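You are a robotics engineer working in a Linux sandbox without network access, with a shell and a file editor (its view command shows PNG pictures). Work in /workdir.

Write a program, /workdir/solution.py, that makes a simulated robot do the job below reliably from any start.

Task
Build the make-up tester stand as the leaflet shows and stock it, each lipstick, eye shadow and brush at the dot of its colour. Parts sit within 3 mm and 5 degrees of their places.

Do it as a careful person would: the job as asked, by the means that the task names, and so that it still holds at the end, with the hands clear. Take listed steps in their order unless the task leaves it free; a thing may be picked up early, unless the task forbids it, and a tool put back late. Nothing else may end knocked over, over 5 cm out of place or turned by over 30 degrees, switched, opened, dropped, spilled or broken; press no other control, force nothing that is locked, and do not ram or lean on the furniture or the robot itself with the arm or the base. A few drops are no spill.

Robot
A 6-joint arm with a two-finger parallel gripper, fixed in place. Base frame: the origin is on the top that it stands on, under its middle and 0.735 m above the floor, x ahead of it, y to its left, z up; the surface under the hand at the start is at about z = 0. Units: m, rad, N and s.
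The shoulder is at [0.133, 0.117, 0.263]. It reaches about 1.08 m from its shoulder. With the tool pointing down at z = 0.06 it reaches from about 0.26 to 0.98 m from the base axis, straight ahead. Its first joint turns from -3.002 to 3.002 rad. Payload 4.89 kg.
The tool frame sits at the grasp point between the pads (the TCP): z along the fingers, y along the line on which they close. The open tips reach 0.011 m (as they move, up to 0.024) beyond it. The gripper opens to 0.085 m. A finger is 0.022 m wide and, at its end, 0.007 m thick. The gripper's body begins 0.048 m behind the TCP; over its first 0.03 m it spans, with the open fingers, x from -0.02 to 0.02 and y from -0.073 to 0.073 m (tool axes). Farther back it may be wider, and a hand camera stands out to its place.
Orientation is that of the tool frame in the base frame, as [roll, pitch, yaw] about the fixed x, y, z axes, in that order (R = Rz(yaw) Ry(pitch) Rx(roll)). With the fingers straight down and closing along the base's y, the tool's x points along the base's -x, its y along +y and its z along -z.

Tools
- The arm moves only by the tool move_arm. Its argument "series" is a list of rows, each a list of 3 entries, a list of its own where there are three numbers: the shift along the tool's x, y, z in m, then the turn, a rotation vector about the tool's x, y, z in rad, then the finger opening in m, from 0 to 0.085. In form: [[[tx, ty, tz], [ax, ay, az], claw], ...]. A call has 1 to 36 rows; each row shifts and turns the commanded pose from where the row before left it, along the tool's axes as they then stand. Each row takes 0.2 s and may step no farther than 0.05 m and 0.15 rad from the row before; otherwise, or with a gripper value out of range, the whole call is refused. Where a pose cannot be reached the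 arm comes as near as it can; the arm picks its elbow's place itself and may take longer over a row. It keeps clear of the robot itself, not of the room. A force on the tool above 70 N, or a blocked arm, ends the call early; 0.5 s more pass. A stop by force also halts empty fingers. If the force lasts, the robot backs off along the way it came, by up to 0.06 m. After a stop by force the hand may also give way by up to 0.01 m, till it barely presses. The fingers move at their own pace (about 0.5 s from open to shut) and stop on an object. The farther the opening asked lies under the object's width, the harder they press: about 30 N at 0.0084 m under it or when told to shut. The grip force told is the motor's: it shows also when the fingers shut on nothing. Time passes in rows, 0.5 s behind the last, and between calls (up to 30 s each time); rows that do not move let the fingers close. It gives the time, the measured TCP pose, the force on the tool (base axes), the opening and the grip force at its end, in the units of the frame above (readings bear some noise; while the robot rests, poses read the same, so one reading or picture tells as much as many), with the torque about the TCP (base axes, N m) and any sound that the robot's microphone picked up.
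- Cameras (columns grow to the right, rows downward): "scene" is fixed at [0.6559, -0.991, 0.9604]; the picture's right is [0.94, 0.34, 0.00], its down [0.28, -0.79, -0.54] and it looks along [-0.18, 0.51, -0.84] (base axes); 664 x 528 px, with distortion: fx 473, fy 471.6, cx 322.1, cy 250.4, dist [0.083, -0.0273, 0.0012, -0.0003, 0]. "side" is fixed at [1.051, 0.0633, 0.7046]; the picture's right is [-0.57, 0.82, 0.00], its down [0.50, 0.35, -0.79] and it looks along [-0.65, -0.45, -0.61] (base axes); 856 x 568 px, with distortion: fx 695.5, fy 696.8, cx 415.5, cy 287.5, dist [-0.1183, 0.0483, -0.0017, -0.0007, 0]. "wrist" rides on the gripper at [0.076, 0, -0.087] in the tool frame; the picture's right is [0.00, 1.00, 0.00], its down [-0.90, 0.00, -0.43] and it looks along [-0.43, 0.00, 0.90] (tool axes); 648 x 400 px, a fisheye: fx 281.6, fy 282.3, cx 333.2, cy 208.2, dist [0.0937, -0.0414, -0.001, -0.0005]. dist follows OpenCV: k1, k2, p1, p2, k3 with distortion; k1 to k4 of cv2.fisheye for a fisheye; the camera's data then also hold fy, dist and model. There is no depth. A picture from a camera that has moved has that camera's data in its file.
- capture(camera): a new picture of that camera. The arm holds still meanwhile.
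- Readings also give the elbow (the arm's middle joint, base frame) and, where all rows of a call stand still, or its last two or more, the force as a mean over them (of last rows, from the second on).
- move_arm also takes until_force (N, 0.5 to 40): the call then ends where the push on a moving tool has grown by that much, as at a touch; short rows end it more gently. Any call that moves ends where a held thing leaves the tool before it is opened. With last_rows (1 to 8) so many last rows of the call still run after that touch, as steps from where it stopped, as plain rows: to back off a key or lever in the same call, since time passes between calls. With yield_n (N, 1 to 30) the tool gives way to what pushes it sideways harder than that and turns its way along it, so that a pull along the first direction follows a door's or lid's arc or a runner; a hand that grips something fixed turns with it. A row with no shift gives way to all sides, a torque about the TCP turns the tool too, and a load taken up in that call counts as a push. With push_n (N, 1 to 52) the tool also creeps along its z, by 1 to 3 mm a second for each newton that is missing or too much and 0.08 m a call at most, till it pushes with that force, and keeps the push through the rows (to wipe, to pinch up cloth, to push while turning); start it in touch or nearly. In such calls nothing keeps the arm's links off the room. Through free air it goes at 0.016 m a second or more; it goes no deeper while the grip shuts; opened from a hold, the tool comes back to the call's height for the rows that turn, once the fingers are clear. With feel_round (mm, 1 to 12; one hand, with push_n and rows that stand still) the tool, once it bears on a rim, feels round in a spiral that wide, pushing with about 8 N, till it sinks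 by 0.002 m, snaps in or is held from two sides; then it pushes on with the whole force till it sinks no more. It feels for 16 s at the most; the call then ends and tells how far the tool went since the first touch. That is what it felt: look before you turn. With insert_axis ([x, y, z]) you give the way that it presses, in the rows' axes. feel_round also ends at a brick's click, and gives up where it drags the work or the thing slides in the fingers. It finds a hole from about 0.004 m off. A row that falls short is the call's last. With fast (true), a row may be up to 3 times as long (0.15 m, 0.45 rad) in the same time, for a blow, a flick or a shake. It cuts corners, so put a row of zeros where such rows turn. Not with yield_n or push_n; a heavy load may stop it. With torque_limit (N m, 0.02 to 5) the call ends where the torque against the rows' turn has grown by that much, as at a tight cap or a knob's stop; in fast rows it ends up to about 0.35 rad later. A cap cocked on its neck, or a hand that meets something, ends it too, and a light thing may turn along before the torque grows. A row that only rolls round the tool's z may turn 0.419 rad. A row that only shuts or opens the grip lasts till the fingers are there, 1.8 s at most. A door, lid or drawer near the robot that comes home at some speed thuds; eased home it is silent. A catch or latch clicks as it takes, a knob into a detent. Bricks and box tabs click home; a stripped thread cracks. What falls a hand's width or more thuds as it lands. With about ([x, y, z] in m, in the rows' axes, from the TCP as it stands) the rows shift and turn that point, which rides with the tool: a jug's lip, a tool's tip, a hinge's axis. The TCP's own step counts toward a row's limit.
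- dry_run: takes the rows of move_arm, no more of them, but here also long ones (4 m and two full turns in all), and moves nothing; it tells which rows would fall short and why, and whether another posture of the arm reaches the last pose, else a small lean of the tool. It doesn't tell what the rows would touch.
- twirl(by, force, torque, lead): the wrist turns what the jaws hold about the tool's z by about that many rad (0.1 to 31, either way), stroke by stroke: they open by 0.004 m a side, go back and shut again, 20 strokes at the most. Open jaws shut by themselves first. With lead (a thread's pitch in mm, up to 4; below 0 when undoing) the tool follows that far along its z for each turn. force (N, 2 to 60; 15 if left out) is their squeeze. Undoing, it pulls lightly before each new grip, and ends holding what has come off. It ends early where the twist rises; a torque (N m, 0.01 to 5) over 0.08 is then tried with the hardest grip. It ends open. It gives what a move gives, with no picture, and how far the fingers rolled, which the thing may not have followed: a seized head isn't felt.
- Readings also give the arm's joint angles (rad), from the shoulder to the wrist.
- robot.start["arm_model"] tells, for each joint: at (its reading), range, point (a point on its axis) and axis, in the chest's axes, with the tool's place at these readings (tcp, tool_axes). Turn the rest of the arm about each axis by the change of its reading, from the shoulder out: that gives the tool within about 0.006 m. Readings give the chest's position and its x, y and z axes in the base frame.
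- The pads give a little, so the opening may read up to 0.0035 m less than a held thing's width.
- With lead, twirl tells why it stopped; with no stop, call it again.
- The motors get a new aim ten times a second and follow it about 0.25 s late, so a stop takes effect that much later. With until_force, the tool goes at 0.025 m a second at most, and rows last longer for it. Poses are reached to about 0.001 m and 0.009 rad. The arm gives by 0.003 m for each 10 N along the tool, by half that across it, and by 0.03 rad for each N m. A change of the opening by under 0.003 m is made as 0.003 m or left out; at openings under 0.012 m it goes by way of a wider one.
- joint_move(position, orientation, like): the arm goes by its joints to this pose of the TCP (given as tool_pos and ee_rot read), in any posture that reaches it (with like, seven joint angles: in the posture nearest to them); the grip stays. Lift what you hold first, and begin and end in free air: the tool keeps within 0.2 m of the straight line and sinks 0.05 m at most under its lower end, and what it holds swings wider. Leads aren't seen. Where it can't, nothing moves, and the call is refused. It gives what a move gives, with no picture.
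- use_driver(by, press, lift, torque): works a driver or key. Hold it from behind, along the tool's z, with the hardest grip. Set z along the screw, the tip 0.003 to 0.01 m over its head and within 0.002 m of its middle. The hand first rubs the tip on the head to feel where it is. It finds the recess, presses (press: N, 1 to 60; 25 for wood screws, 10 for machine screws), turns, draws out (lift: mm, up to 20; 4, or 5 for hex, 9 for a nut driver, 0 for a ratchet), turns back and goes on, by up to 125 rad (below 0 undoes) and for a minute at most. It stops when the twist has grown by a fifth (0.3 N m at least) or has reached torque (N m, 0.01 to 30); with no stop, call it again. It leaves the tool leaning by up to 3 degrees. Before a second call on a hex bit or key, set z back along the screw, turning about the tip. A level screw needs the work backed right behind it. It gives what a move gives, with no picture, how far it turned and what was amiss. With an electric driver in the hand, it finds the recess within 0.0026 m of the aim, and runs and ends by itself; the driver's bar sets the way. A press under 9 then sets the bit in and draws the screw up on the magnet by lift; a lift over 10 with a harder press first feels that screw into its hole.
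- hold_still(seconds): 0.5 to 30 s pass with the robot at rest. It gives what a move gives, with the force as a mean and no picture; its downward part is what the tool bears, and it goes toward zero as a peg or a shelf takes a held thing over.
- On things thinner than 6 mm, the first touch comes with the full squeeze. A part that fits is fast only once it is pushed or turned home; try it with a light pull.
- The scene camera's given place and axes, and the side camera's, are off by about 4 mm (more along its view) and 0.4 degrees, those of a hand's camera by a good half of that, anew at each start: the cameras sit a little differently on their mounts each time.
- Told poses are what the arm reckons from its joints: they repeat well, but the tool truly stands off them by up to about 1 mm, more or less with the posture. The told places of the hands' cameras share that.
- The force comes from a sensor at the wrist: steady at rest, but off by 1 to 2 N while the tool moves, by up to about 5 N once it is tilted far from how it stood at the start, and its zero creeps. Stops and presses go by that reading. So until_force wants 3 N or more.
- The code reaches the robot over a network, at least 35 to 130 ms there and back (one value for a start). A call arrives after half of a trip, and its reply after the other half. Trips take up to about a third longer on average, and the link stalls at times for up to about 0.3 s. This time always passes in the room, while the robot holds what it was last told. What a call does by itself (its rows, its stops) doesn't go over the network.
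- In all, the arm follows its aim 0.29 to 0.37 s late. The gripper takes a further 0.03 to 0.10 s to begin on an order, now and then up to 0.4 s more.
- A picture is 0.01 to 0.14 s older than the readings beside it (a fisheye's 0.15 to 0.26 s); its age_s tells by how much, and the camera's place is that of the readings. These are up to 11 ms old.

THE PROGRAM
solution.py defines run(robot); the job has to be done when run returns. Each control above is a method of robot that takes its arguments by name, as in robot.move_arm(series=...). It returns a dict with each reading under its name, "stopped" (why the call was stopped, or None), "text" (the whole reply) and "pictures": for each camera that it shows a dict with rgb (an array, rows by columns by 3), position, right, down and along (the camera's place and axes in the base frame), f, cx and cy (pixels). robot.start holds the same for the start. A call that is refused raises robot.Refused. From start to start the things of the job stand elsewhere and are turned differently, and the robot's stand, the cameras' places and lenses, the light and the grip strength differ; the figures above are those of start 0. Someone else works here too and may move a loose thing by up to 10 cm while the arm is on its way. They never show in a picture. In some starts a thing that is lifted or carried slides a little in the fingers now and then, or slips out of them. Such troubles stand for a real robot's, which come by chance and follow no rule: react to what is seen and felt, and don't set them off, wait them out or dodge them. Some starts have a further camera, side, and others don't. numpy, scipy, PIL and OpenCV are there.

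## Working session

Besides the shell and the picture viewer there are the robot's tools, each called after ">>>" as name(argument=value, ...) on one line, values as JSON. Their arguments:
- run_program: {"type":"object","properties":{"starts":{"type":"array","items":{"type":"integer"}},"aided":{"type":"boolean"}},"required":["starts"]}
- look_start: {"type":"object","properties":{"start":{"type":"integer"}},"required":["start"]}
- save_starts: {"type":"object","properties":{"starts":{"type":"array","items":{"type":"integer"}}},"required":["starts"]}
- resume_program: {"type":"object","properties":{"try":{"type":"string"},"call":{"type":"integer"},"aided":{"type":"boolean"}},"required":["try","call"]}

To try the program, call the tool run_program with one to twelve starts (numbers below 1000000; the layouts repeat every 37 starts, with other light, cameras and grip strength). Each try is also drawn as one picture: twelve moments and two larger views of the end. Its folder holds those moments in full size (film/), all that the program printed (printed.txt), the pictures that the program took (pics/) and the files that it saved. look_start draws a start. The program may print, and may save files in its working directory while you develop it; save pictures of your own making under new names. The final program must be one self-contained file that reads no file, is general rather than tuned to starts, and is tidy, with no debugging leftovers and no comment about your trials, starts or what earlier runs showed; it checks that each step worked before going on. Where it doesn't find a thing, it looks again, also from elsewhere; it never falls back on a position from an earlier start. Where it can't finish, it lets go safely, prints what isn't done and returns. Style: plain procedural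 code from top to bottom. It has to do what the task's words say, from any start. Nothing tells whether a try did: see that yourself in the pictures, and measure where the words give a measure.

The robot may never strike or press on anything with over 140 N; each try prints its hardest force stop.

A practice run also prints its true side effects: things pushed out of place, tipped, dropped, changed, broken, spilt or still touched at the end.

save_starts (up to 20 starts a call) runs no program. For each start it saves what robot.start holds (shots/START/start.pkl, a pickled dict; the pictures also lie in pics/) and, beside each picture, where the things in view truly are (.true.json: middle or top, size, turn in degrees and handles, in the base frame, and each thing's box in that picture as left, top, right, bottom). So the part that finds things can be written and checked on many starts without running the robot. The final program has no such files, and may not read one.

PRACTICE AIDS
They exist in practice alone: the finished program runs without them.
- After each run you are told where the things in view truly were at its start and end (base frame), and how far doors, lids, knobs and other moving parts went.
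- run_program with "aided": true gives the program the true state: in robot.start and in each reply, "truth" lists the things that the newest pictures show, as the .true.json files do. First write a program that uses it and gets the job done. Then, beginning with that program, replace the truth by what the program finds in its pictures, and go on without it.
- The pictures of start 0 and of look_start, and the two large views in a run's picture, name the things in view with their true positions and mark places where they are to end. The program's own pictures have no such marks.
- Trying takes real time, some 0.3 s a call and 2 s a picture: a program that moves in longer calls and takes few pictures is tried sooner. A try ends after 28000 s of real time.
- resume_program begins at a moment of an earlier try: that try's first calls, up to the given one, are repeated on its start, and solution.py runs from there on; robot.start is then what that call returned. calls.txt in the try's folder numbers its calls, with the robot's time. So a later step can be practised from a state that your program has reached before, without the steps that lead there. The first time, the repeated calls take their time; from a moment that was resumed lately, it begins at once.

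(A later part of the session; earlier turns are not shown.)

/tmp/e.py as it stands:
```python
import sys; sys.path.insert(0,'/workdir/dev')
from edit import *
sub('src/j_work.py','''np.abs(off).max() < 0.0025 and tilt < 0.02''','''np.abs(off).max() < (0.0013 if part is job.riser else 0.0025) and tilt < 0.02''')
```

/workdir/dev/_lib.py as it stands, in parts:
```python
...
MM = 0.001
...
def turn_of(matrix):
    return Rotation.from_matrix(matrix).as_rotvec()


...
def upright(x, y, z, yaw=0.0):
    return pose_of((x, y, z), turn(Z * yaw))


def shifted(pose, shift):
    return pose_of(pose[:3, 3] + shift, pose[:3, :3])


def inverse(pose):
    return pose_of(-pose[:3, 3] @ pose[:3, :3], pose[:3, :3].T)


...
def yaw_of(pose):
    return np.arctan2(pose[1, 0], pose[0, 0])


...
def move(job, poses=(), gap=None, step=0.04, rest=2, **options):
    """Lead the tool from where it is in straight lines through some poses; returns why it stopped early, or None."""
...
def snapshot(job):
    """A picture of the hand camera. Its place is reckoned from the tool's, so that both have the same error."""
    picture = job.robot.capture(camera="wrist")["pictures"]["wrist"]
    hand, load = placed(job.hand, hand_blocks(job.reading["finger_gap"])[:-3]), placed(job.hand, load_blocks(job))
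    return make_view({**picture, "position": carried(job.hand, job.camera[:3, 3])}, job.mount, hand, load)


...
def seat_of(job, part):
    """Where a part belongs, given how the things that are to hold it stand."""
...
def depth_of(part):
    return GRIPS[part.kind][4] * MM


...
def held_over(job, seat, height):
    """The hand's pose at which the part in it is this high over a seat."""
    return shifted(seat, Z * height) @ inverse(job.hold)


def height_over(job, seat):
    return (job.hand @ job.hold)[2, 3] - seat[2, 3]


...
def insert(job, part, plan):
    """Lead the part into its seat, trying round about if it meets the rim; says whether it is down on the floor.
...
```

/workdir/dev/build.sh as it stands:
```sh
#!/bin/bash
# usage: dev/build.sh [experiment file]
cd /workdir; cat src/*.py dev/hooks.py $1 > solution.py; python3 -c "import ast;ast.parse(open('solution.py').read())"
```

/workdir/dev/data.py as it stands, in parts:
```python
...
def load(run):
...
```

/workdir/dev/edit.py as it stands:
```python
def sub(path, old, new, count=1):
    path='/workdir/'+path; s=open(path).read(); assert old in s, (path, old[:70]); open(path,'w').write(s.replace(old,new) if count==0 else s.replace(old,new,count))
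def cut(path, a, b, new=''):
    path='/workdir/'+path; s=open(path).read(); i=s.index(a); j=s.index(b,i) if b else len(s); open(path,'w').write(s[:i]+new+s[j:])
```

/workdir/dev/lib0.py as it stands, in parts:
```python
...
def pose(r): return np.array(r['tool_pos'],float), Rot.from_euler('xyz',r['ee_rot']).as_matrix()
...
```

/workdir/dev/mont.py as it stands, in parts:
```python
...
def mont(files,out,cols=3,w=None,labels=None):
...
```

```bash
cd /workdir && ls dev | tr '\n' ' '; grep -l 'pickle.load' dev/exp*.py; cat src/y_start.py; grep -n -E '^(35[0-9]|36[0-9]|3[0-4][0-9]) ' runs/046_start150/calls.txt | awk '$2>575 && $2<630' | tr '\n' ';'; awk '$2>575 && $2<630' runs/046_start150/calls.txt | tr '\n' ';'; echo; awk '$2>630 && $2<690' runs/046_start154/calls.txt | tr '\n' ';'
```

```text
_lib.py ba.py ba0.pkl bars.py bases.json bias.py br.py build.sh cam.py cb.py cf.py col.py data.py dbg.py dims.py dims2.py edit.py ends.py ends2.py ev.sh ex1.py ex2.py ex3.py ex4.py ex5.py ex6.py exp1.py exp2.py exp3.py exp4.py exp5.py exp6.py exp7.py exp8.py exp_common.py fake.py fall.py fin.py final.py foot.py hdr.py hh.py hooks.py hv.py leaf.pkl leaf.py lf.py lib0.py ls.py mont.py n.sh np.py plate.py post.py ps.py py.py sg.py sh2.py show.py st.py t1.py t10.py t11.py t12.py t13.py t14.py t15.py t16.py t17.py t18.py t19.py t2.py t20.py t21.py t22.py t23.py t24.py t25.py t3.py t4.py t5.py t6.py t7.py t8.py t9.py tr.py w2.py why.py x0.pkl dev/exp5.py
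dev/exp6.py
dev/exp7.py


# ------------------------------------------------------------------ the job

def start_job(robot):
    job = SimpleNamespace(robot=robot, gap=OPEN, mount=np.eye(4), load=None, hold=None,
                          leaflet=make_leaflet(), base=make_base(), parts=make_parts(),
                          table=None, leaflet_home=None, vacated=[])
    job.riser, job.posts = job.parts[0], [part for part in job.parts if part.kind == "post"]
    job.things = [job.leaflet, job.base] + job.parts
    note_reading(job, robot.start)
    job.camera = inverse(job.hand) @ make_view(robot.start["pictures"]["wrist"]).told
    return job
300:300 585.8 s move_arm;301:301 585.8 s capture;302:302 589.2 s move_arm;303:303 589.3 s capture;304:304 590.6 s move_arm;305:305 593.1 s move_arm;306:306 594.3 s move_arm;307:307 596.0 s move_arm;308:308 598.0 s move_arm;309:309 603.3 s move_arm;310:310 603.4 s capture;311:311 605.9 s move_arm;312:312 605.9 s capture;313:313 608.7 s move_arm;314:314 608.7 s capture;315:315 610.8 s move_arm;316:316 612.1 s move_arm;317:317 617.9 s move_arm;318:318 619.6 s move_arm;319:319 621.4 s move_arm;320:320 621.5 s capture;321:321 624.1 s move_arm;322:322 624.2 s capture;296 576.8 s move_arm;297 576.8 s capture;298 579.5 s move_arm;299 579.5 s capture;300 585.8 s move_arm;301 585.8 s capture;302 589.2 s move_arm;303 589.3 s capture;304 590.6 s move_arm;305 593.1 s move_arm;306 594.3 s move_arm;307 596.0 s move_arm;308 598.0 s move_arm;309 603.3 s move_arm;310 603.4 s capture;311 605.9 s move_arm;312 605.9 s capture;313 608.7 s move_arm;314 608.7 s capture;315 610.8 s move_arm;316 612.1 s move_arm;317 617.9 s move_arm;318 619.6 s move_arm;319 621.4 s move_arm;320 621.5 s capture;321 624.1 s move_arm;322 624.2 s capture;
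317 631.9 s move_arm;318 631.9 s capture;319 635.3 s move_arm;320 635.3 s capture;321 642.6 s move_arm;322 642.6 s capture;323 648.0 s move_arm;324 648.1 s capture;325 649.5 s move_arm;326 652.2 s move_arm;327 653.5 s move_arm;328 655.2 s move_arm;329 657.2 s move_arm;330 663.8 s move_arm;331 663.9 s capture;332 667.3 s move_arm;333 667.3 s capture;334 670.5 s move_arm;335 670.6 s capture;336 672.7 s move_arm;337 674.0 s move_arm;338 679.8 s move_arm;339 681.4 s move_arm;340 683.3 s move_arm;341 683.3 s capture;342 686.3 s move_arm;343 686.3 s capture;
```

```bash
cd /workdir && cat dev/exp5.py | cut -c1-220; echo ------; cat dev/exp7.py | cut -c1-220 | head -40
```

```text
def run(robot):
    """resume with the state of an earlier log"""
    D = pickle.load(open(f'/workdir/runs/{RESUME[0]}/log.pkl', 'rb'))
    robot.start['pictures'] = {}
    for c in ('wrist', 'scene', 'side'):
        try: robot.start['pictures'][c] = robot.capture(camera=c)['pictures'][c]
        except Exception as e: pass
    job = start_job(robot); job.mount = D['mount']
    log = [e for e in D['log'] if e['t'] <= RESUME[1]]; e = log[-1]
    for t in job.things:
        t.pose = t.last = e['poses'][t.name]; t.done = t.seen = t.name in e['done']
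    for t in job.parts:
        t.holder = e['holders'][t.name]
        if t.done and t.kind not in HOLDERS:
            job.vacated.append(middle_of(t, [x['poses'][t.name] for x in log if t.name not in x['done'] and x['poses'][t.name] is not None][-1]))
    try:
        scenario(job, robot)
    finally: save()
------
RESUME=('039_start126',722)
def scenario(job, robot):
    job.table = upright(*job.leaflet.pose[:2, 3], 0, yaw_of(job.leaflet.pose)); job.gap = 0.0276
    g = [p for p in job.parts if p.name.startswith('green')][0]
    g.pose = None; g.lost = True; g.last = upright(.8118, -.4356, .0958); g.shades = np.zeros((1, 3))
    put_in(job, g); print(g.done, g.seen)

def run(robot):
    """resume with the state of an earlier log"""
    D = pickle.load(open(f'/workdir/runs/{RESUME[0]}/log.pkl', 'rb'))
    robot.start['pictures'] = {}
    for c in ('wrist', 'scene', 'side'):
        try: robot.start['pictures'][c] = robot.capture(camera=c)['pictures'][c]
        except Exception as e: pass
    job = start_job(robot); job.mount = D['mount']
    log = [e for e in D['log'] if e['t'] <= RESUME[1]]; e = log[-1]
    for t in job.things:
        t.pose = t.last = e['poses'][t.name]; t.done = t.seen = t.name in e['done']
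    for t in job.parts:
        t.holder = e['holders'][t.name]
        if t.done and t.kind not in HOLDERS:
            job.vacated.append(middle_of(t, [x['poses'][t.name] for x in log if t.name not in x['done'] and x['poses'][t.name] is not None][-1]))
    try:
        scenario(job, robot)
    finally: save()
```

```bash
cd /workdir && cat > dev/exp9.py <<'E'
RESUME=('046_start150',608.8)
def scenario(job, robot):
    job.table = upright(*job.leaflet.pose[:2, 3], 0, yaw_of(job.leaflet.pose))
    D = pickle.load(open(f'/workdir/runs/{RESUME[0]}/log.pkl', 'rb'))
    e = [e for e in D['log'] if e['t'] <= RESUME[1]][-1]; nxt = [e for e in D['log'] if e['t'] > RESUME[1]][0]
    m = [p for p in job.parts if p.kind == 'mirror'][0]
    job.load, job.hold, job.gap = m, e['hold'], 0.0
    for p in job.posts: p.pose = nxt['poses'][p.name]
    seat = seat_of(job, m)
    if (job.hand @ job.hold)[:3, 0] @ seat[:3, 0] < 0: seat = seat @ upright(0, 0, 0, np.pi)
    depth = depth_of(m)
    for a, b in [(0, 0), (1.5, 0), (-1.5, 0), (0, 1.5), (0, -1.5), (2.5, 0), (-2.5, 0), (0, 2.5), (0, -2.5), (3.5, 0), (-3.5, 0), (0, 3.5), (0, -3.5), (5, 0), (-5, 0), (0, 0)]:
        s = shifted(seat, seat[:3, :3] @ (a, b, 0) * MM)
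        move(job, [held_over(job, s, depth + 0.005)], rest=6)
        f0, t0 = np.array(job.reading['wrist_force']), np.array(job.reading['ft_torque'])
        stop = move(job, [held_over(job, s, depth - 0.005)], step=0.0015, until_force=3)
        f1 = np.array(job.reading['wrist_force']); 
        move(job, rest=4)
        f, t = np.array(job.reading['wrist_force']), np.array(job.reading['ft_torque'])
        print((a, b), bool(stop), ((inverse(seat) @ job.hand @ job.hold)[:3, 3] * 1000 - (0, 0, 117)).round(1), (f1 - f0).round(1), ((f - f0) @ seat[:3, :3]).round(1), ((t - t0) @ seat[:3, :3]).round(2))
        move(job, [shifted(job.hand, Z * 0.012)], step=0.008, rest=4)
        snapshot(job)
    print(job.reading['text'])
E
cat dev/exp9.py dev/exp5.py > /tmp/e.py && dev/build.sh /tmp/e.py
```

```text
(no output)
```

>>> resume_program(try="046_start150", call=314)

```text
start 150: the program ran to its end; ended at 732 s after 83 calls; force stops 0; side effects: ts mirror is still touched; picture: runs/047_start150/film.png
truly, at the start (base frame, m): tester stand base middle [0.374, -0.481, 0.012], turned 5.0 degrees; lipstick riser middle [0.471, -0.814, 0.018], turned 82.0 degrees; beige lipstick middle [0.34, -0.19, 0.04], turned 90.0 degrees; pink lipstick middle [0.269, -0.218, 0.04], turned -174.0 degrees; orange lipstick middle [0.345, -0.149, 0.04], turned -142.0 degrees; red lipstick middle [0.228, -0.298, 0.036], turned -135.0 degrees; purple lipstick middle [0.301, -0.295, 0.04], turned -20.0 degrees; brown lipstick middle [0.275, -0.156, 0.04], turned 18.0 degrees; blue eye shadow middle [0.486, -0.136, 0.013], turned 145.0 degrees; teal eye shadow middle [0.386, -0.289, 0.013], turned -75.0 degrees; green eye shadow middle [0.405, -0.11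, 0.013], turned 90.0 degrees; yellow eye shadow middle [0.459, -0.271, 0.013], turned 96.0 degrees; grey eye shadow middle [0.428, -0.176, 0.013], turned -94.0 degrees; bronzer brush middle [0.356, -0.744, 0.071], turned 82.0 degrees; blush brush middle [0.363, -0.694, 0.067], turned 82.0 degrees; eye brush middle [0.35, -0.793, 0.062], turned 82.0 degrees
truly, at the end (base frame, m): tester stand base middle [0.374, -0.481, 0.012], turned 5.0 degrees; lipstick riser middle [0.35, -0.476, 0.031], turned -175.0 degrees; beige lipstick middle [0.269, -0.484, 0.066], turned 35.0 degrees; pink lipstick middle [0.301, -0.481, 0.066], turned -124.0 degrees; orange lipstick middle [0.334, -0.477, 0.066], turned -122.0 degrees; red lipstick middle [0.367, -0.475, 0.066], turned -85.0 degrees; purple lipstick middle [0.4, -0.471, 0.066], turned 1.0 degrees; brown lipstick middle [0.433, -0.469, 0.066], turned 69.0 degrees; blue eye shadow middle [0.277, -0.546, 0.026], turned 91.0 degrees; teal eye shadow middle [0.328, -0.542, 0.026], turned -85.0 degrees; green eye shadow middle [0.379, -0.538, 0.026], turned 50.0 degrees; yellow eye shadow middle [0.43, -0.533, 0.026], turned 71.0 degrees; grey eye shadow middle [0.48, -0.528, 0.026], turned -103.0 degrees; bronzer brush middle [0.357, -0.744, 0.071], turned 82.0 degrees; blush brush middle [0.363, -0.694, 0.067], turned 82.0 degrees; eye brush middle [0.35, -0.793, 0.062], turned 82.0 degrees
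(0, 0) False [-0.4  0.7 -4.5] [ 0.5  0.4 -0.3] [-0.8 -0.6 -0.6] [ 0.08 -0.1   0.01]
(1.5, 0) False [ 1.3  0.1 -5.1] [0.4 0.4 0.5] [-0.3 -0.2  0.2] [ 0.05 -0.05 -0.01]
(-1.5, 0) False [-1.3  0.  -4.5] [ 0.4 -0.2  0. ] [-0.4  0.5  0.2] [-0.06 -0.07  0.  ]
(0, 1.5) False [ 0.4  1.3 -4.5] [-0.3  0.2 -0.1] [ 0.3 -0.3  0.2] [0.03 0.06 0.01]
(0, -1.5) False [ 0.5 -1.  -5.3] [ 0.2 -0.9  0. ] [-0.   0.7 -0.3] [-0.11  0.01  0.01]
(2.5, 0) False [ 3.  -0.  -4.5] [-0.3 -0.1  0.1] [0.2 0.1 0. ] [-0.02  0.04  0.02]
(-2.5, 0) False [-2.7  0.6 -4.2] [-0.6  0.2  0.4] [ 0.6 -0.3  0.3] [0.02 0.11 0.01]
(0, 2.5) False [ 0.5  1.8 -4.3] [-1.2  0.5 -0.2] [ 0.9 -0.7 -0.3] [0.09 0.14 0.01]
(0, -2.5) True [ 0.3 -2.6 -1. ] [-0.9  0.4  1.2] [ 0.7 -0.7  0.2] [0.1  0.12 0.  ]
(3.5, 0) True [ 4.3  0.4 -1.2] [ 0.8 -0.4  2. ] [-0.8  0.4  1.3] [-0.08 -0.13  0.01]
(-3.5, 0) True [-5.5  0.7 -1.7] [-0.5  0.  -0.4] [ 0.7 -0.1 -0.7] [0.02 0.15 0.  ]
(0, 3.5) True [-0.1  4.3 -0.9] [ 0.1 -0.6  1. ] [0.3 0.6 1. ] [-0.08 -0.    0.02]
(0, -3.5) True [-0.3 -4.1 -1.2] [-0.5  0.   1.9] [ 0.7 -0.1  1.7] [-0.01  0.04  0.  ]
(5, 0) True [ 5.7 -0.2 -1.7] [0.  0.1 1.4] [ 0.1 -0.3  1.1] [ 0.01 -0.08 -0.01]
(-5, 0) True [-5.6  0.2 -0.9] [0.6 0.3 0.1] [-0.6 -0.6 -0.4] [ 0.06 -0.06  0.  ]
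(0, 0) False [-0.6 -0.4 -4.5] [-0.1 -0.8  0.5] [-0.2  0.6  0.9] [-0.08 -0.05  0.01]
t: 731.5
tool_pos: [0.346, -0.4205, 0.2482]
ee_rot: [3.14, -0.007, -3.053]
wrist_force: [-0.2, 1.3, -1.4]
mean force: [-0.07, 1.16, -1.25]
ft_torque: [-0.17, -0.06, -0.02]
finger_gap: 0.004
grasp_force: 34.2
joint angles: [-1.237, 0.12, 0.0, 1.969, 2.086, 1.578, -1.326]
elbow: [0.0831, -0.0462, 0.6849]
joints allow a turn about the tool's z of: [4.363, -1.745]
chest position: [-0.0001, 0.0, 0.263]
chest axes: [[1.0, 0.0, 0.0], [0.0, 1.0, 0.0], [0.0, 0.0, 1.0]]
```

```bash
cd /workdir && python3 - <<'E'
import sys,glob,cv2,numpy as np,re
sys.path.insert(0,'dev'); from mont import mont
P=sorted(glob.glob('runs/047_start150/pics/*_wrist.png'))
mont([cv2.resize(cv2.imread(p)[30:260,312:355],None,fx=2.5,fy=2.5,interpolation=cv2.INTER_CUBIC) for p in P],'v/a.png',len(P))
G=[]
for f in glob.glob('runs/*/notes.txt'):
    m=re.search(r'===== mirror\n.*?grip None \[.*?\] (\S+) (\S+)',open(f).read(),re.S)
    if m: G.append((float(m.group(2)),f.split('/')[1]))
G.sort(); print(G[:8],G[-3:])
E
cat > dev/exp9.py <<'E'
RESUME=('046_start150',608.8)
def scenario(job, robot):
    job.table = upright(*job.leaflet.pose[:2, 3], 0, yaw_of(job.leaflet.pose))
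    D = pickle.load(open(f'/workdir/runs/{RESUME[0]}/log.pkl', 'rb'))
    e = [e for e in D['log'] if e['t'] <= RESUME[1]][-1]; nxt = [e for e in D['log'] if e['t'] > RESUME[1]][0]
    m = [p for p in job.parts if p.kind == 'mirror'][0]
    job.load, job.hold, job.gap = m, e['hold'], 0.0
    for p in job.posts: p.pose = nxt['poses'][p.name]
    seat = seat_of(job, m)
    if (job.hand @ job.hold)[:3, 0] @ seat[:3, 0] < 0: seat = seat @ upright(0, 0, 0, np.pi)
    depth = depth_of(m)
    for a, b, opt in [(0, 0, {}), (2.5, 0, {}), (-2.5, 0, {}), (0, 1.8, {}), (0, -1.5, {}), (2.5, 0, dict(yield_n=2)), (0, 1.8, dict(yield_n=2))]:
        s = shifted(seat, seat[:3, :3] @ (a, b, 0) * MM)
        move(job, [held_over(job, s, depth + 0.01)], rest=6)
        f0 = np.array(job.reading['mean force'])
        stop = move(job, [held_over(job, s, depth - 0.008)], step=0.0015, until_force=3)
        move(job, rest=4)
        print((a, b), opt, bool(stop), ((inverse(seat) @ job.hand @ job.hold)[:3, 3] * 1000 - (0, 0, 117)).round(1), ((job.reading['mean force'] - f0) @ seat[:3, :3]).round(1))
        if not stop:
            stop = move(job, [held_over(job, s, -0.008)], until_force=4, **opt)
            move(job, rest=4)
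            P = inverse(seat) @ job.hand @ job.hold
            print('    down', stop and stop[:40], (P[:3, 3] * 1000).round(1), np.degrees(turn_of(P[:3, :3])).round(1), ((job.reading['mean force'] - f0) @ seat[:3, :3]).round(1))
        move(job, [shifted(job.hand, Z * (depth + 0.012 - height_over(job, seat)))], step=0.008, rest=4)
        snapshot(job)
E
cat dev/exp9.py dev/exp5.py > /tmp/e.py && dev/build.sh /tmp/e.py
```

```text
[(16.3, '037_start573'), (16.5, '019_start64'), (16.5, '037_start586'), (16.7, '018_start64'), (17.4, '026_start96'), (17.5, '012_start17'), (17.5, '044_start148'), (17.6, '029_start104')] [(40.9, '037_start554'), (41.0, '018_start70'), (41.1, '014_start52')]
```

View /workdir/v/a.png

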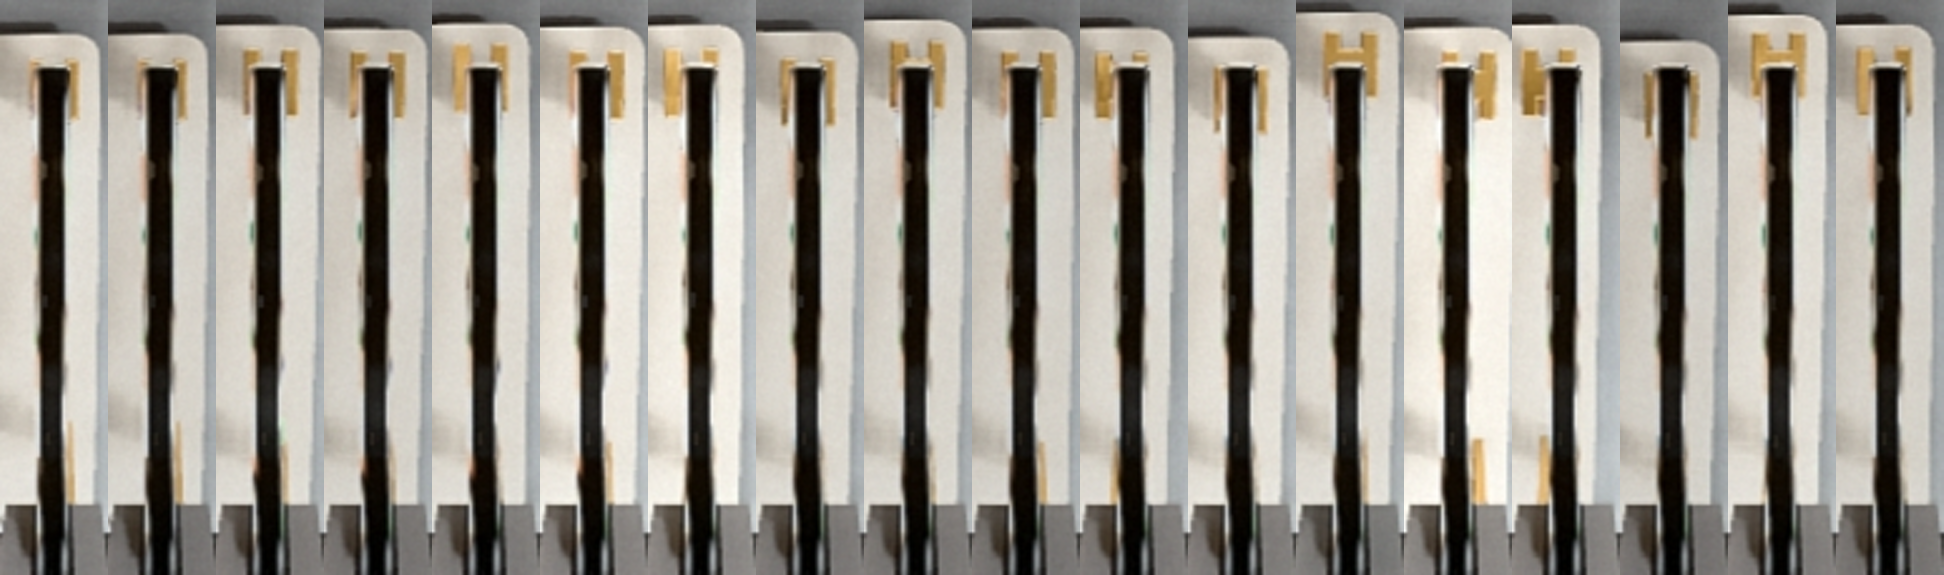

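>>> resume_program(try="046_start150", call=314)

```text
start 150: the program ran to its end; ended at 740 s after 52 calls; force stops 0; side effects: ts mirror is still touched; picture: runs/048_start150/film.png
truly, at the start (base frame, m): tester stand base middle [0.374, -0.481, 0.012], turned 5.0 degrees; lipstick riser middle [0.471, -0.814, 0.018], turned 82.0 degrees; beige lipstick middle [0.34, -0.19, 0.04], turned 90.0 degrees; pink lipstick middle [0.269, -0.218, 0.04], turned -174.0 degrees; orange lipstick middle [0.345, -0.149, 0.04], turned -142.0 degrees; red lipstick middle [0.228, -0.298, 0.036], turned -135.0 degrees; purple lipstick middle [0.301, -0.295, 0.04], turned -20.0 degrees; brown lipstick middle [0.275, -0.156, 0.04], turned 18.0 degrees; blue eye shadow middle [0.486, -0.136, 0.013], turned 145.0 degrees; teal eye shadow middle [0.386, -0.289, 0.013], turned -75.0 degrees; green eye shadow middle [0.405, -0.11, 0.013], turned 90.0 degrees; yellow eye shadow middle [0.459, -0.271, 0.013], turned 96.0 degrees; grey eye shadow middle [0.428, -0.176, 0.013], turned -94.0 degrees; bronzer brush middle [0.356, -0.744, 0.071], turned 82.0 degrees; blush brush middle [0.363, -0.694, 0.067], turned 82.0 degrees; eye brush middle [0.35, -0.793, 0.062], turned 82.0 degrees
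truly, at the end (base frame, m): tester stand base middle [0.374, -0.481, 0.012], turned 5.0 degrees; lipstick riser middle [0.35, -0.476, 0.031], turned -175.0 degrees; beige lipstick middle [0.269, -0.484, 0.066], turned 35.0 degrees; pink lipstick middle [0.301, -0.481, 0.066], turned -124.0 degrees; orange lipstick middle [0.334, -0.477, 0.066], turned -122.0 degrees; red lipstick middle [0.367, -0.475, 0.066], turned -85.0 degrees; purple lipstick middle [0.4, -0.471, 0.066], turned 1.0 degrees; brown lipstick middle [0.433, -0.469, 0.066], turned 69.0 degrees; blue eye shadow middle [0.277, -0.546, 0.026], turned 91.0 degrees; teal eye shadow middle [0.328, -0.542, 0.026], turned -85.0 degrees; green eye shadow middle [0.379, -0.538, 0.026], turned 50.0 degrees; yellow eye shadow middle [0.43, -0.533, 0.026], turned 71.0 degrees; grey eye shadow middle [0.48, -0.528, 0.026], turned -103.0 degrees; bronzer brush middle [0.357, -0.744, 0.071], turned 82.0 degrees; blush brush middle [0.363, -0.694, 0.067], turned 82.0 degrees; eye brush middle [0.35, -0.793, 0.062], turned 82.0 degrees
(0, 0) {} False [ 0.3 -0.4 -8.4] [-0.2 -0.5  0.2]
    down stopped in row 4: the force on the tool  [ 0.2  1.2 -1. ] [ 0.3 -0.2  0.2] [ 0.4 -0.5  1.2]
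(2.5, 0) {} False [ 2.6  0.  -7.7] [-0.3  0.1  0.6]
    down stopped in row 4: the force on the tool  [ 0.8 -0.3 -0.7] [-0.2  0.4  0.2] [-1.1 -0.2  0.9]
(-2.5, 0) {} False [-2.6  0.1 -8.2] [ 0.   0.5 -0. ]
    down stopped in row 3: the force on the tool  [-1.5  0.2  5.6] [ 0.1 -0.2  0. ] [ 1.7  0.7 -0.2]
(0, 1.8) {} False [ 0.1  1.8 -8. ] [-0.6  0.3  0.7]
    down stopped in row 4: the force on the tool  [-0.3  1.5 -1.1] [-0.2  0.2  0. ] [-0.5 -0.6  0.6]
(0, -1.5) {} False [-0.3 -1.1 -8.3] [-0.2  0.2  0.3]
    down stopped in row 4: the force on the tool  [ 0.6 -0.8 -1.2] [ 0.2  0.  -0.1] [0.  1.5 0.6]
(2.5, 0) {'yield_n': 2} False [ 2.   0.1 -7.4] [ 0.8 -0.4 -0.3]
    down stopped in row 4: the force on the tool  [ 0.7  0.6 -1.3] [0.1 0.2 0.2] [-0.3  0.1  1.8]
(0, 1.8) {'yield_n': 2} False [ 0.2  1.6 -7.7] [0.1 0.2 0.2]
    down stopped in row 4: the force on the tool  [ 0.   1.  -1.3] [-0.5  0.  -0.3] [-0.   0.4  2.1]
```

```bash
cd /workdir && ls && ls dev src && wc -l src/*.py && cat src/j_work.py
```

```text
dev
pics
runs
shots
solution.py
src
start0
v
dev:
_lib.py
ba.py
ba0.pkl
bars.py
bases.json
bias.py
br.py
build.sh
cam.py
cb.py
cf.py
col.py
data.py
dbg.py
dims.py
dims2.py
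edit.py
ends.py
ends2.py
ev.sh
ex1.py
ex2.py
ex3.py
ex4.py
ex5.py
ex6.py
exp1.py
exp2.py
exp3.py
exp4.py
exp5.py
exp6.py
exp7.py
exp8.py
exp9.py
exp_common.py
fake.py
fall.py
fin.py
final.py
foot.py
hdr.py
hh.py
hooks.py
hv.py
leaf.pkl
leaf.py
lf.py
lib0.py
ls.py
mont.py
n.sh
np.py
plate.py
post.py
ps.py
py.py
sg.py
sh2.py
show.py
st.py
t1.py
t10.py
t11.py
t12.py
t13.py
t14.py
t15.py
t16.py
t17.py
t18.py
t19.py
t2.py
t20.py
t21.py
t22.py
t23.py
t24.py
t25.py
t3.py
t4.py
t5.py
t6.py
t7.py
t8.py
t9.py
tr.py
w2.py
why.py
x0.pkl

src:
a_head.py
b_blocks.py
b_shapes.py
c_things.py
d_camera.py
e_arm.py
f_find.py
g_plan.py
h_look.py
i_grip.py
j_work.py
k_leaflet.py
y_start.py
z_run.py
    84 src/a_head.py
   101 src/b_blocks.py
   153 src/b_shapes.py
   106 src/c_things.py
   223 src/d_camera.py
   105 src/e_arm.py
   171 src/f_find.py
   176 src/g_plan.py
   357 src/h_look.py
   118 src/i_grip.py
   399 src/j_work.py
    87 src/k_leaflet.py
    13 src/y_start.py
    76 src/z_run.py
  2169 total


# ------------------------------------------------------------------ taking a part

def seat_of(job, part):
    """Where a part belongs, given how the things that are to hold it stand."""
    pose = job.base.pose @ part.seat
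    if part.kind == "lipstick":
        holes = carried(job.riser.pose, np.outer(RISER_HOLES, X * MM))
        pose[:2, 3] = holes[length(holes - pose[:3, 3]).argmin(), :2]
    if part.kind in ("mirror", "header"):
        left, right = (carried(post.pose, Z * 0.13) for post in job.posts)
        pose = upright(*(left + right)[:2] / 2, pose[2, 3], np.arctan2(right[1] - left[1], right[0] - left[0]))
    return pose


def depth_of(part):
    return GRIPS[part.kind][4] * MM


def side_view(job, pose, point):
    """A picture of a point with the hand turned as at a pose, but from another side than from there; or None."""
    ahead = length(point - carried(pose, job.camera[:3, 3]))
    places = [pose @ pose_of((x * (ahead + back), y * (ahead + back), -back)) for back in (0.03, 0.06, 0.09, 0.13)
              for x, y in ((-0.3, 0.4), (-0.3, -0.4), (0, 0.5), (0, -0.5), (-0.5, 0))]
    free = room(places, job.gap, obstacles(job), load_blocks(job))
    for place in [place for place, gap in zip(places, free) if gap > 0.012 and within_easy_reach(place)][:4]:
        if travel(job, place):
            return snapshot(job)
    return view_from_above(job, point, 0.26)


def plan_detour(job, part):
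    """A plan to set a part down where one has been taken from, so that it can go from there to its seat; or None.

    It is turned on the table; a bar that lies on its side is stood on its end, an upturned eye shadow on its rim.
    """
    pose, world, plans = part.pose, obstacles(job, [part])[1:], []
    rest = part.rests[2] if part.kind in (*BARS, "shadow") and not is_upright(pose) else pose
    rest = shifted(rest, -middle_of(part, rest) * (1, 1, 0) - Z * bottom_of(placed(rest, part.shape.blocks)))
    yaws = np.arange(0, 6.28, np.pi / 6 if part.period or not is_upright(pose) else 7)
    targets = np.reshape([upright(*place[:2], 0.004, yaw) @ rest for place in job.vacated for yaw in yaws], (-1, 4, 4))
    free = clearance(placed(targets, part.shape.blocks), world, 0.06)
    usable = [(cost, tool, width) for cost, tool, width in grips(part) if access_to_take(job, part, tool, width)]
    for target in targets[np.argsort(-free, kind="stable")][:min(48, (free > 0.02).sum())] if usable else ():
        plan = plan_carry(job, part, target, 0, usable)
        part.pose = target
        onward = plan and plan_carry(job, part, seat_of(job, part), depth_of(part))
        part.pose = pose
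        if onward:
            plans.append((plan.cost + onward.cost, plan))
            if plans[-1][0] - usable[0][0] < 1.5 + 0.5 * len(plans):
                break
    return min(plans, key=lambda pair: pair[0])[1] if plans else None


def choose_plan(job, part):
    """The plan to carry a part to its seat, or else to a better place to take it from; or None."""
    plan = plan_carry(job, part, seat_of(job, part), depth_of(part))
    if plan is not None:
        plan.direct = True
    elif part.kind not in HOLDERS or not is_upright(part.pose):
        plan = plan_detour(job, part)
        note("detour", plan is not None)
    return plan


def come_near(job, part):
    """Bring the open hand to just before a part and measure the part from there. Returns the plan, or None."""
    views = []
    for _ in range(5):
        plan, expected = choose_plan(job, part), middle_of(part)
        if plan is None:
            note("no plan")
            part.pose = None
            return None
        start = backed(part.pose @ plan.tool, stand_off(part, np.eye(4), plan.tool))
        job.gap = plan.opening if views else max(plan.opening, 0.05)
        if views and not travel(job, start):
            note("no way")
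            part.failed_grips.append(plan.grip)
            return None
        views = views[:1] + [snapshot(job) if views else side_view(job, start, expected)]
        is_seen = views[-1] is not None and confirm(job, views[-1:], part)
        is_moved = is_seen and length(middle_of(part) - expected) > 0.009
        if not is_seen or len(views) > 1 and not is_moved and not confirm(job, views, part):
            part.pose = None
            return None
        check_neighbours(job, views[-1:], part)
        views = [] if is_moved else views
        if len(views) > 1 and length(middle_of(part) - expected) < 0.004:
            note("plan", part.name, plan.cost, np.degrees(angle_between(plan.tool[:3, 2], -Z)), plan.tool[:3, 3] * 1000, plan.opening, "at", part.pose[:3, 3] * 1000, part.pose[:2, 2])
            return plan
    return None


def hold_after_closing(job, part, plan):
    """How a part sits in the fingers once they have turned it flat to the pads and centred it."""
    hold = inverse(job.hand) @ part.pose
    normal = hold[:3, :3] @ (np.round(plan.tool[:3, 1]) if part.period else plan.tool[:3, 1])
    hold = pose_of(axes=turn(np.cross(normal, Y))) @ hold
    return shifted(hold, -Y * carried(hold, part.shape.blocks[0, :3])[1])


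def close_in(job, part, grip):
    """Bring the open fingers to a grip; returns why they stopped short, or None.

    If the back of a finger meets a neighbour on the last stretch, they go in again a little to the freer side.
    """
    stop = move(job, [backed(grip, 0.004)], until_force=5) or move(job, [grip], until_force=5)
    sides = [shifted(grip, grip[:3, 1] * way) for way in (0.002, -0.002)]
    if stop and apart(job.hand, grip)[0] < 0.012:
        side = sides[room(sides, job.gap, obstacles(job, [part])[1:]).argmax()]
        note("aside", (inverse(grip) @ job.hand)[:3, 3] * 1000, (side - grip)[:3, 3] * 1000)
        move(job, [backed(job.hand, 0.006), backed(side, apart(job.hand, grip)[0] + 0.006)], rest=4)
        stop = move(job, [side], until_force=7)
    return stop


def take(job, part, plan):
    """Close in on a part, grip it and lift it clear; says whether it is in the hand."""
    grip, start = part.pose @ plan.tool, job.hand
    move(job, [backed(grip, stand_off(part, np.eye(4), plan.tool))])
    unloaded = job.reading["wrist_force"][2]
    stop = close_in(job, part, grip)
    if not stop:
        move(job, gap=plan.width - SQUEEZE, rest=4)
    note("grip", stop, (inverse(grip) @ job.hand)[:3, 3] * 1000, job.reading["finger_gap"], job.reading["grasp_force"], job.reading["wrist_force"])
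    if not stop and holds(job) and -0.0045 < job.reading["finger_gap"] - plan.width < 0.0025:
        job.load, job.hold, grip = part, hold_after_closing(job, part, plan), job.hand
        way_out = (grip @ job.hold)[:3, 2] if is_upright(part.pose) else Z
        move(job, [shifted(grip, way_out * GRIPS[part.kind][3] * MM)], step=0.008, rest=3)
        note("lifted", job.reading["finger_gap"], job.reading["wrist_force"][2] - unloaded)
        if holds(job) and unloaded - job.reading["wrist_force"][2] < 3.2:
            job.vacated += [middle_of(part)] * (part.kind not in HOLDERS)
            return True
        if holds(job):
            move(job, [grip], until_force=10)
        else:
            start = shifted(job.hand, Z * 0.01)
        job.load = None
    print(f"The {part.name} was not picked up:", stop or "the fingers did not get it clear.")
    move(job, gap=max(plan.opening, job.reading["finger_gap"] + 0.006 * holds(job)), rest=3)
    move(job, [start], step=0.015)
    part.pose, part.lost = None, True
    part.failed_grips.append(plan.grip)
    return False


# ------------------------------------------------------------------ setting a part in its place

# Where to try again, in millimetres: along the pads, where the hold is least certain, and across them.
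SEARCH = [(0, 0)] * 3 + [(2, 0), (-2, 0), (0, 1.5), (0, -1.5), (4, 0), (-4, 0), *product((2.5, -2.5), (2, -2))]


def level_axes(hand):
    """Along the pads on the level, across them, and up."""
    return np.array([unit(np.cross(hand[:3, 1], Z)), hand[:3, 1], Z]).T


def measure_hold(job, view, hold, doubt):
    """Measure how the part sits in the fingers, near the expected hold.

    It is taken to have turned between the pads if that fits better by more than the doubt.
    """
    part, axes = job.load, level_axes(job.hand)
    job.hold, view.load = hold, NOTHING
    if part.kind != "mirror":
        kept, turned = (fit_shape([view], part.shape, job.hand @ hold, [0.001, 0.001, 1e-4, 0.004, swing, 0.004],
                                  reaches, axes=axes, pivot=inverse(hold)[:3, 3])
                        for swing, reaches in ((0.004, (6, 4, 3, 2, 2)), (0.08, (24, 16, 10, 6, 4, 3, 2, 2))))
        note("hold", *[np.r_[(f.pose - job.hand @ hold)[:3, 3] @ axes * 1000, np.degrees(turn_of(f.pose[:3, :3] @ (job.hand @ hold)[:3, :3].T) @ axes), f.share, f.support].round(2) for f in (kept, turned)])
        job.hold = inverse(job.hand) @ (turned if turned.share > kept.share + doubt else kept).pose
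    view.load = placed(job.hand, load_blocks(job))


def measure_hosts(job, views, part):
    """Measure the base and whatever else is to hold a part; says whether the base is where it was."""
    hosts = [job.base] + {"lipstick": [job.riser], "mirror": job.posts, "header": job.posts}.get(part.kind, [])
    for host in hosts:
        lean, shift = (0.02, 0.0005) if host.kind == "post" else (1e-4, 0.003)
        freedom = [shift, shift, 1e-4, lean, lean, 0.015]
        fit = fit_shape(views, host.shape, host.pose, freedom, (8, 5, 3, 2, 2), screens_for(job, host))
        note("host", host.name, (fit.pose - host.pose)[:3, 3] * 1000, np.degrees(turn_of(fit.pose[:3, :3] @ host.pose[:3, :3].T)), fit.share, fit.support)
        if fit.share > 0.35:
            settle(job, host, fit.pose)
        elif host is job.base and (fit.share > 0 or part.kind != "lipstick"):
            return False
    return True


def find_base(job):
    """Find the base again, together with what is built on it."""
    stand, place = make_stand(job.base, [part for part in job.parts if part.done]), job.base.pose[:3, 3]
    for distance in (0.36, 0.45):
        if stand.pose is None:
            find_things(job, views_of(job, place, distance), [stand], place, 0.25)
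    if stand.pose is None:
        find_from_afar(job, stand)
    settle(job, job.base, stand.pose)


def held_over(job, seat, height):
    """The hand's pose at which the part in it is this high over a seat."""
    return shifted(seat, Z * height) @ inverse(job.hold)


def height_over(job, seat):
    return (job.hand @ job.hold)[2, 3] - seat[2, 3]


def carry_over(job, seat, height):
    """Carry the part to over a place, if there is room high enough for it to have slid down in the fingers."""
    goals = (held_over(job, seat, height + spare) for spare in (0.032, 0.022, 0.012))
    return any(within_easy_reach(goal) and travel(job, goal) for goal in goals)


def aim(job, part, plan, hold):
    """Carry the part over its seat and measure both from there; returns the seat, or None."""
    for _ in range(3):
        seat, views = seat_of(job, part) @ plan.spin, []
        for side in (-1, 1) if part.kind in ("mirror", "header") else ():
            if travel(job, held_over(job, seat, depth_of(part) + 0.014) @ pose_of((-0.09, side * 0.045, -0.05))):
                views.append(snapshot(job))
        if not carry_over(job, seat, depth_of(part)):
            return None
        view = snapshot(job)
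        measure_hold(job, view, hold, 0.09)
        if measure_hosts(job, views + [view], part):
            return seat_of(job, part) @ plan.spin
        find_base(job)
    return None


def lower(job, seat, force, least=-0.008):
    """Lower the part towards a seat until it bears; returns how far it is still above the seat."""
    move(job, [held_over(job, seat, least)], until_force=force)
    note("touch", force, bool(job.reading["stopped"]), (inverse(seat) @ job.hand @ job.hold)[:3, 3] * 1000, job.reading["wrist_force"], job.reading["ft_torque"])
    return height_over(job, seat)


def lead_in(job, seat, depth):
    """Lower the part into a seat, with a firmer push once it is past the rim; returns how far it is still above it."""
    if not move(job, [held_over(job, seat, depth + 0.008)], until_force=4):
        move(job, [held_over(job, seat, depth + 0.004)], until_force=4)
    left = height_over(job, seat) if job.reading["stopped"] else lower(job, seat, 4)
    if 0.0015 < left < depth - 0.0012:
        left = lower(job, shifted(job.hand @ job.hold, -Z * left), 12)
    return left


def feel_slide(job, seat, depth):
    """Set the part on the rim beside its seat and lift it again; returns how far it has slid down in the fingers."""
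    sides = [shifted(seat, job.hand[:3, 1] * (way, way, 0)) for way in (0.0055, -0.0055)]
    free = room([held_over(job, side, depth) for side in sides], job.reading["finger_gap"], obstacles(job))
    move(job, [held_over(job, sides[free.argmax()], height_over(job, seat))])
    slide = lower(job, sides[free.argmax()], 4, depth - 0.002) - depth + 0.0005
    move(job, [shifted(job.hand, Z * 0.012)], step=0.008, rest=4)
    note("slide", slide * 1000)
    return slide


def insert(job, part, plan):
    """Lead the part into its seat, trying round about if it meets the rim; says whether it is down on the floor.

    The mirror goes in so deep that a slide in the fingers cannot be mistaken for a touch on the rim.
    """
    depth, hold, deep = depth_of(part), job.hold, part.kind == "mirror"
    seat = aim(job, part, plan, hold)
    for attempt, (along, across) in enumerate(SEARCH):
        if seat is None or not holds(job):
            return False
        left = lead_in(job, shifted(seat, level_axes(job.hand) @ (along, across, 0) * MM), depth)
        if not holds(job) or -0.005 < left < (0.04 if deep else min(depth - 0.0025, 0.004)):
            return holds(job)
        rise = max(0.006, np.clip(left, 0, 0.035) + depth + 0.005 - left)
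        move(job, [shifted(job.hand, Z * rise)], step=0.008, rest=4)
        slide = left - depth if deep or not holds(job) else feel_slide(job, seat, depth)
        hold = shifted(hold, -slide * job.hand[2, :3]) if slide > 0.003 else hold
        view = snapshot(job)
        measure_hold(job, view, hold, np.inf if attempt else 0.03)
        seat = seat_of(job, part) @ plan.spin if measure_hosts(job, [view], part) else aim(job, part, plan, hold)
    return False


def let_go(job, opening):
    """Open the fingers a little and draw them back from the part."""
    part = job.load
    settle(job, part, job.hand @ job.hold)
    away = stand_off(part, part.pose, job.hand)
    move(job, gap=opening, rest=4)
    job.load = None
    move(job, [backed(job.hand, away)], step=0.012)


def note_drop(job):
    """The part has left the fingers: it is to be looked for under the hand."""
    part, job.load = job.load, None
    part.last, part.pose, part.lost = job.hand @ job.hold, None, True
    note("DROP", part.name, part.last[:3, 3])
    print(f"The {part.name} slipped out of the fingers.")
    move(job, [shifted(job.hand, Z * 0.02)])


def set_down(job, place, opening):
    """Set the part in the hand down at a place, or else where it is."""
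    depth = GRIPS[job.load.kind][3] * MM - 0.01
    if not carry_over(job, place, depth):
        place = shifted(job.hand @ job.hold, -Z * lowest(job, job.hand))
    if holds(job):
        lead_in(job, place, depth)
        let_go(job, opening)
    else:
        note_drop(job)


# ------------------------------------------------------------------ checking a step

def fit_in_seat(job, views, part, pose):
    """Fit a part that is near a pose in its seat. A brush's glossy handle mirrors the base, so it is left out."""
    screens = np.vstack([screens_for(job, part)] + [placed(pose, [rod(12, (0, 76))])] * (part.kind == "brush"))
    freedom = [0.001, 0.001, 0.002, 0.01, 0.01, 0.01 if part.period else 1e-4]
    fit = fit_shape(views, part.shape, pose, freedom, (4, 3, 2, 2), screens)
    fit.proof = colour_proof(views, part, fit.pose, screens)
    fit.score = (fit.share + 0.25 * fit.proof) * (fit.support > 0.08)
    return fit


def sits(job, views, part):
    """Whether the pictures show a part down in its seat; if so, that is noted."""
    seat = seat_of(job, part)
    fit = fit_in_seat(job, views, part, seat)
    off, tilt = middle_of(part, fit.pose) - middle_of(part, seat), apart(seat, fit.pose)[1]
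    note("sits?", part.name, off * 1000, np.degrees(tilt), fit.proof, fit.share, fit.support)
    part.seen = fit.score > 0.5 and np.abs(off).max() < (0.0013 if part is job.riser else 0.0025) and tilt < 0.02
    if part.seen:
        settle(job, part, seat)
    return part.seen


def leans(job, views, part):
    """Whether the pictures show a brush leaning on the rim of its hole; if so, its pose is noted."""
    poses = [seat_of(job, part) @ pose_of(axes=turn(way * 0.07)) for way in circle(10)]
    fit = max((fit_in_seat(job, views, part, pose) for pose in poses), key=lambda fit: fit.score)
    note("leans?", part.name, fit.pose[:3, 2], fit.score)
    if fit.score > 0.55:
        settle(job, part, fit.pose)
    return fit.score > 0.55


def check_seat(job, part, views):
    """Look whether a part that was felt to be home sits in its seat; if it clearly is elsewhere, it is not done."""
    for distance in (None, 0.22, 0.28):
        views = views_of(job, middle_of(part), distance) if distance else views
        if not measure_hosts(job, views, part):
            find_base(job)
        if sits(job, views, part):
            return True
    seat, part.done, part.lost = seat_of(job, part), False, True
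    if not (part.kind == "brush" and leans(job, views, part)):
        if not confirm(job, views, part):
            part.pose = None
            look_over(job, seat[:3, 3])
        if part.pose is not None and measure(job, views_of(job, middle_of(part), 0.24), part, part.pose).share < 0.6:
            part.pose = None
    if part.pose is None or length(middle_of(part) - middle_of(part, seat)) < 0.0025 and is_upright(part.pose):
        note("unseen", part.name, part.pose is None)
        part.done = True
        settle(job, part, seat)
    return part.done


def put_in(job, part):
    """Find a part, take it, set it in its seat and look at it there; it is tried again if any of this fails."""
    for _ in range(6):
        if part.pose is None:
            survey(job, [part])
            if part.pose is not None and part.kind in BARS and part.lost:
                find_right_side(job, part)
        if part.done or part.pose is None:
            return
        plan = come_near(job, part)
        if plan is None or not take(job, part, plan):
            continue
        if plan.direct and insert(job, part, plan):
            part.done = True
            let_go(job, plan.release)
            views = [snapshot(job), side_view(job, job.hand, middle_of(part))]
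            check_seat(job, part, [view for view in views if view is not None])
        elif not holds(job):
            note_drop(job)
            seat = seat_of(job, part)
            if length((part.last - seat)[:2, 3]) < 0.015:
                part.done = sits(job, views_of(job, middle_of(part, seat), 0.24), part)
        elif plan.direct:
            part.failed_grips.append(plan.grip)
            set_down(job, part.last, plan.opening)
        else:
            set_down(job, plan.target @ plan.spin, plan.release)
```

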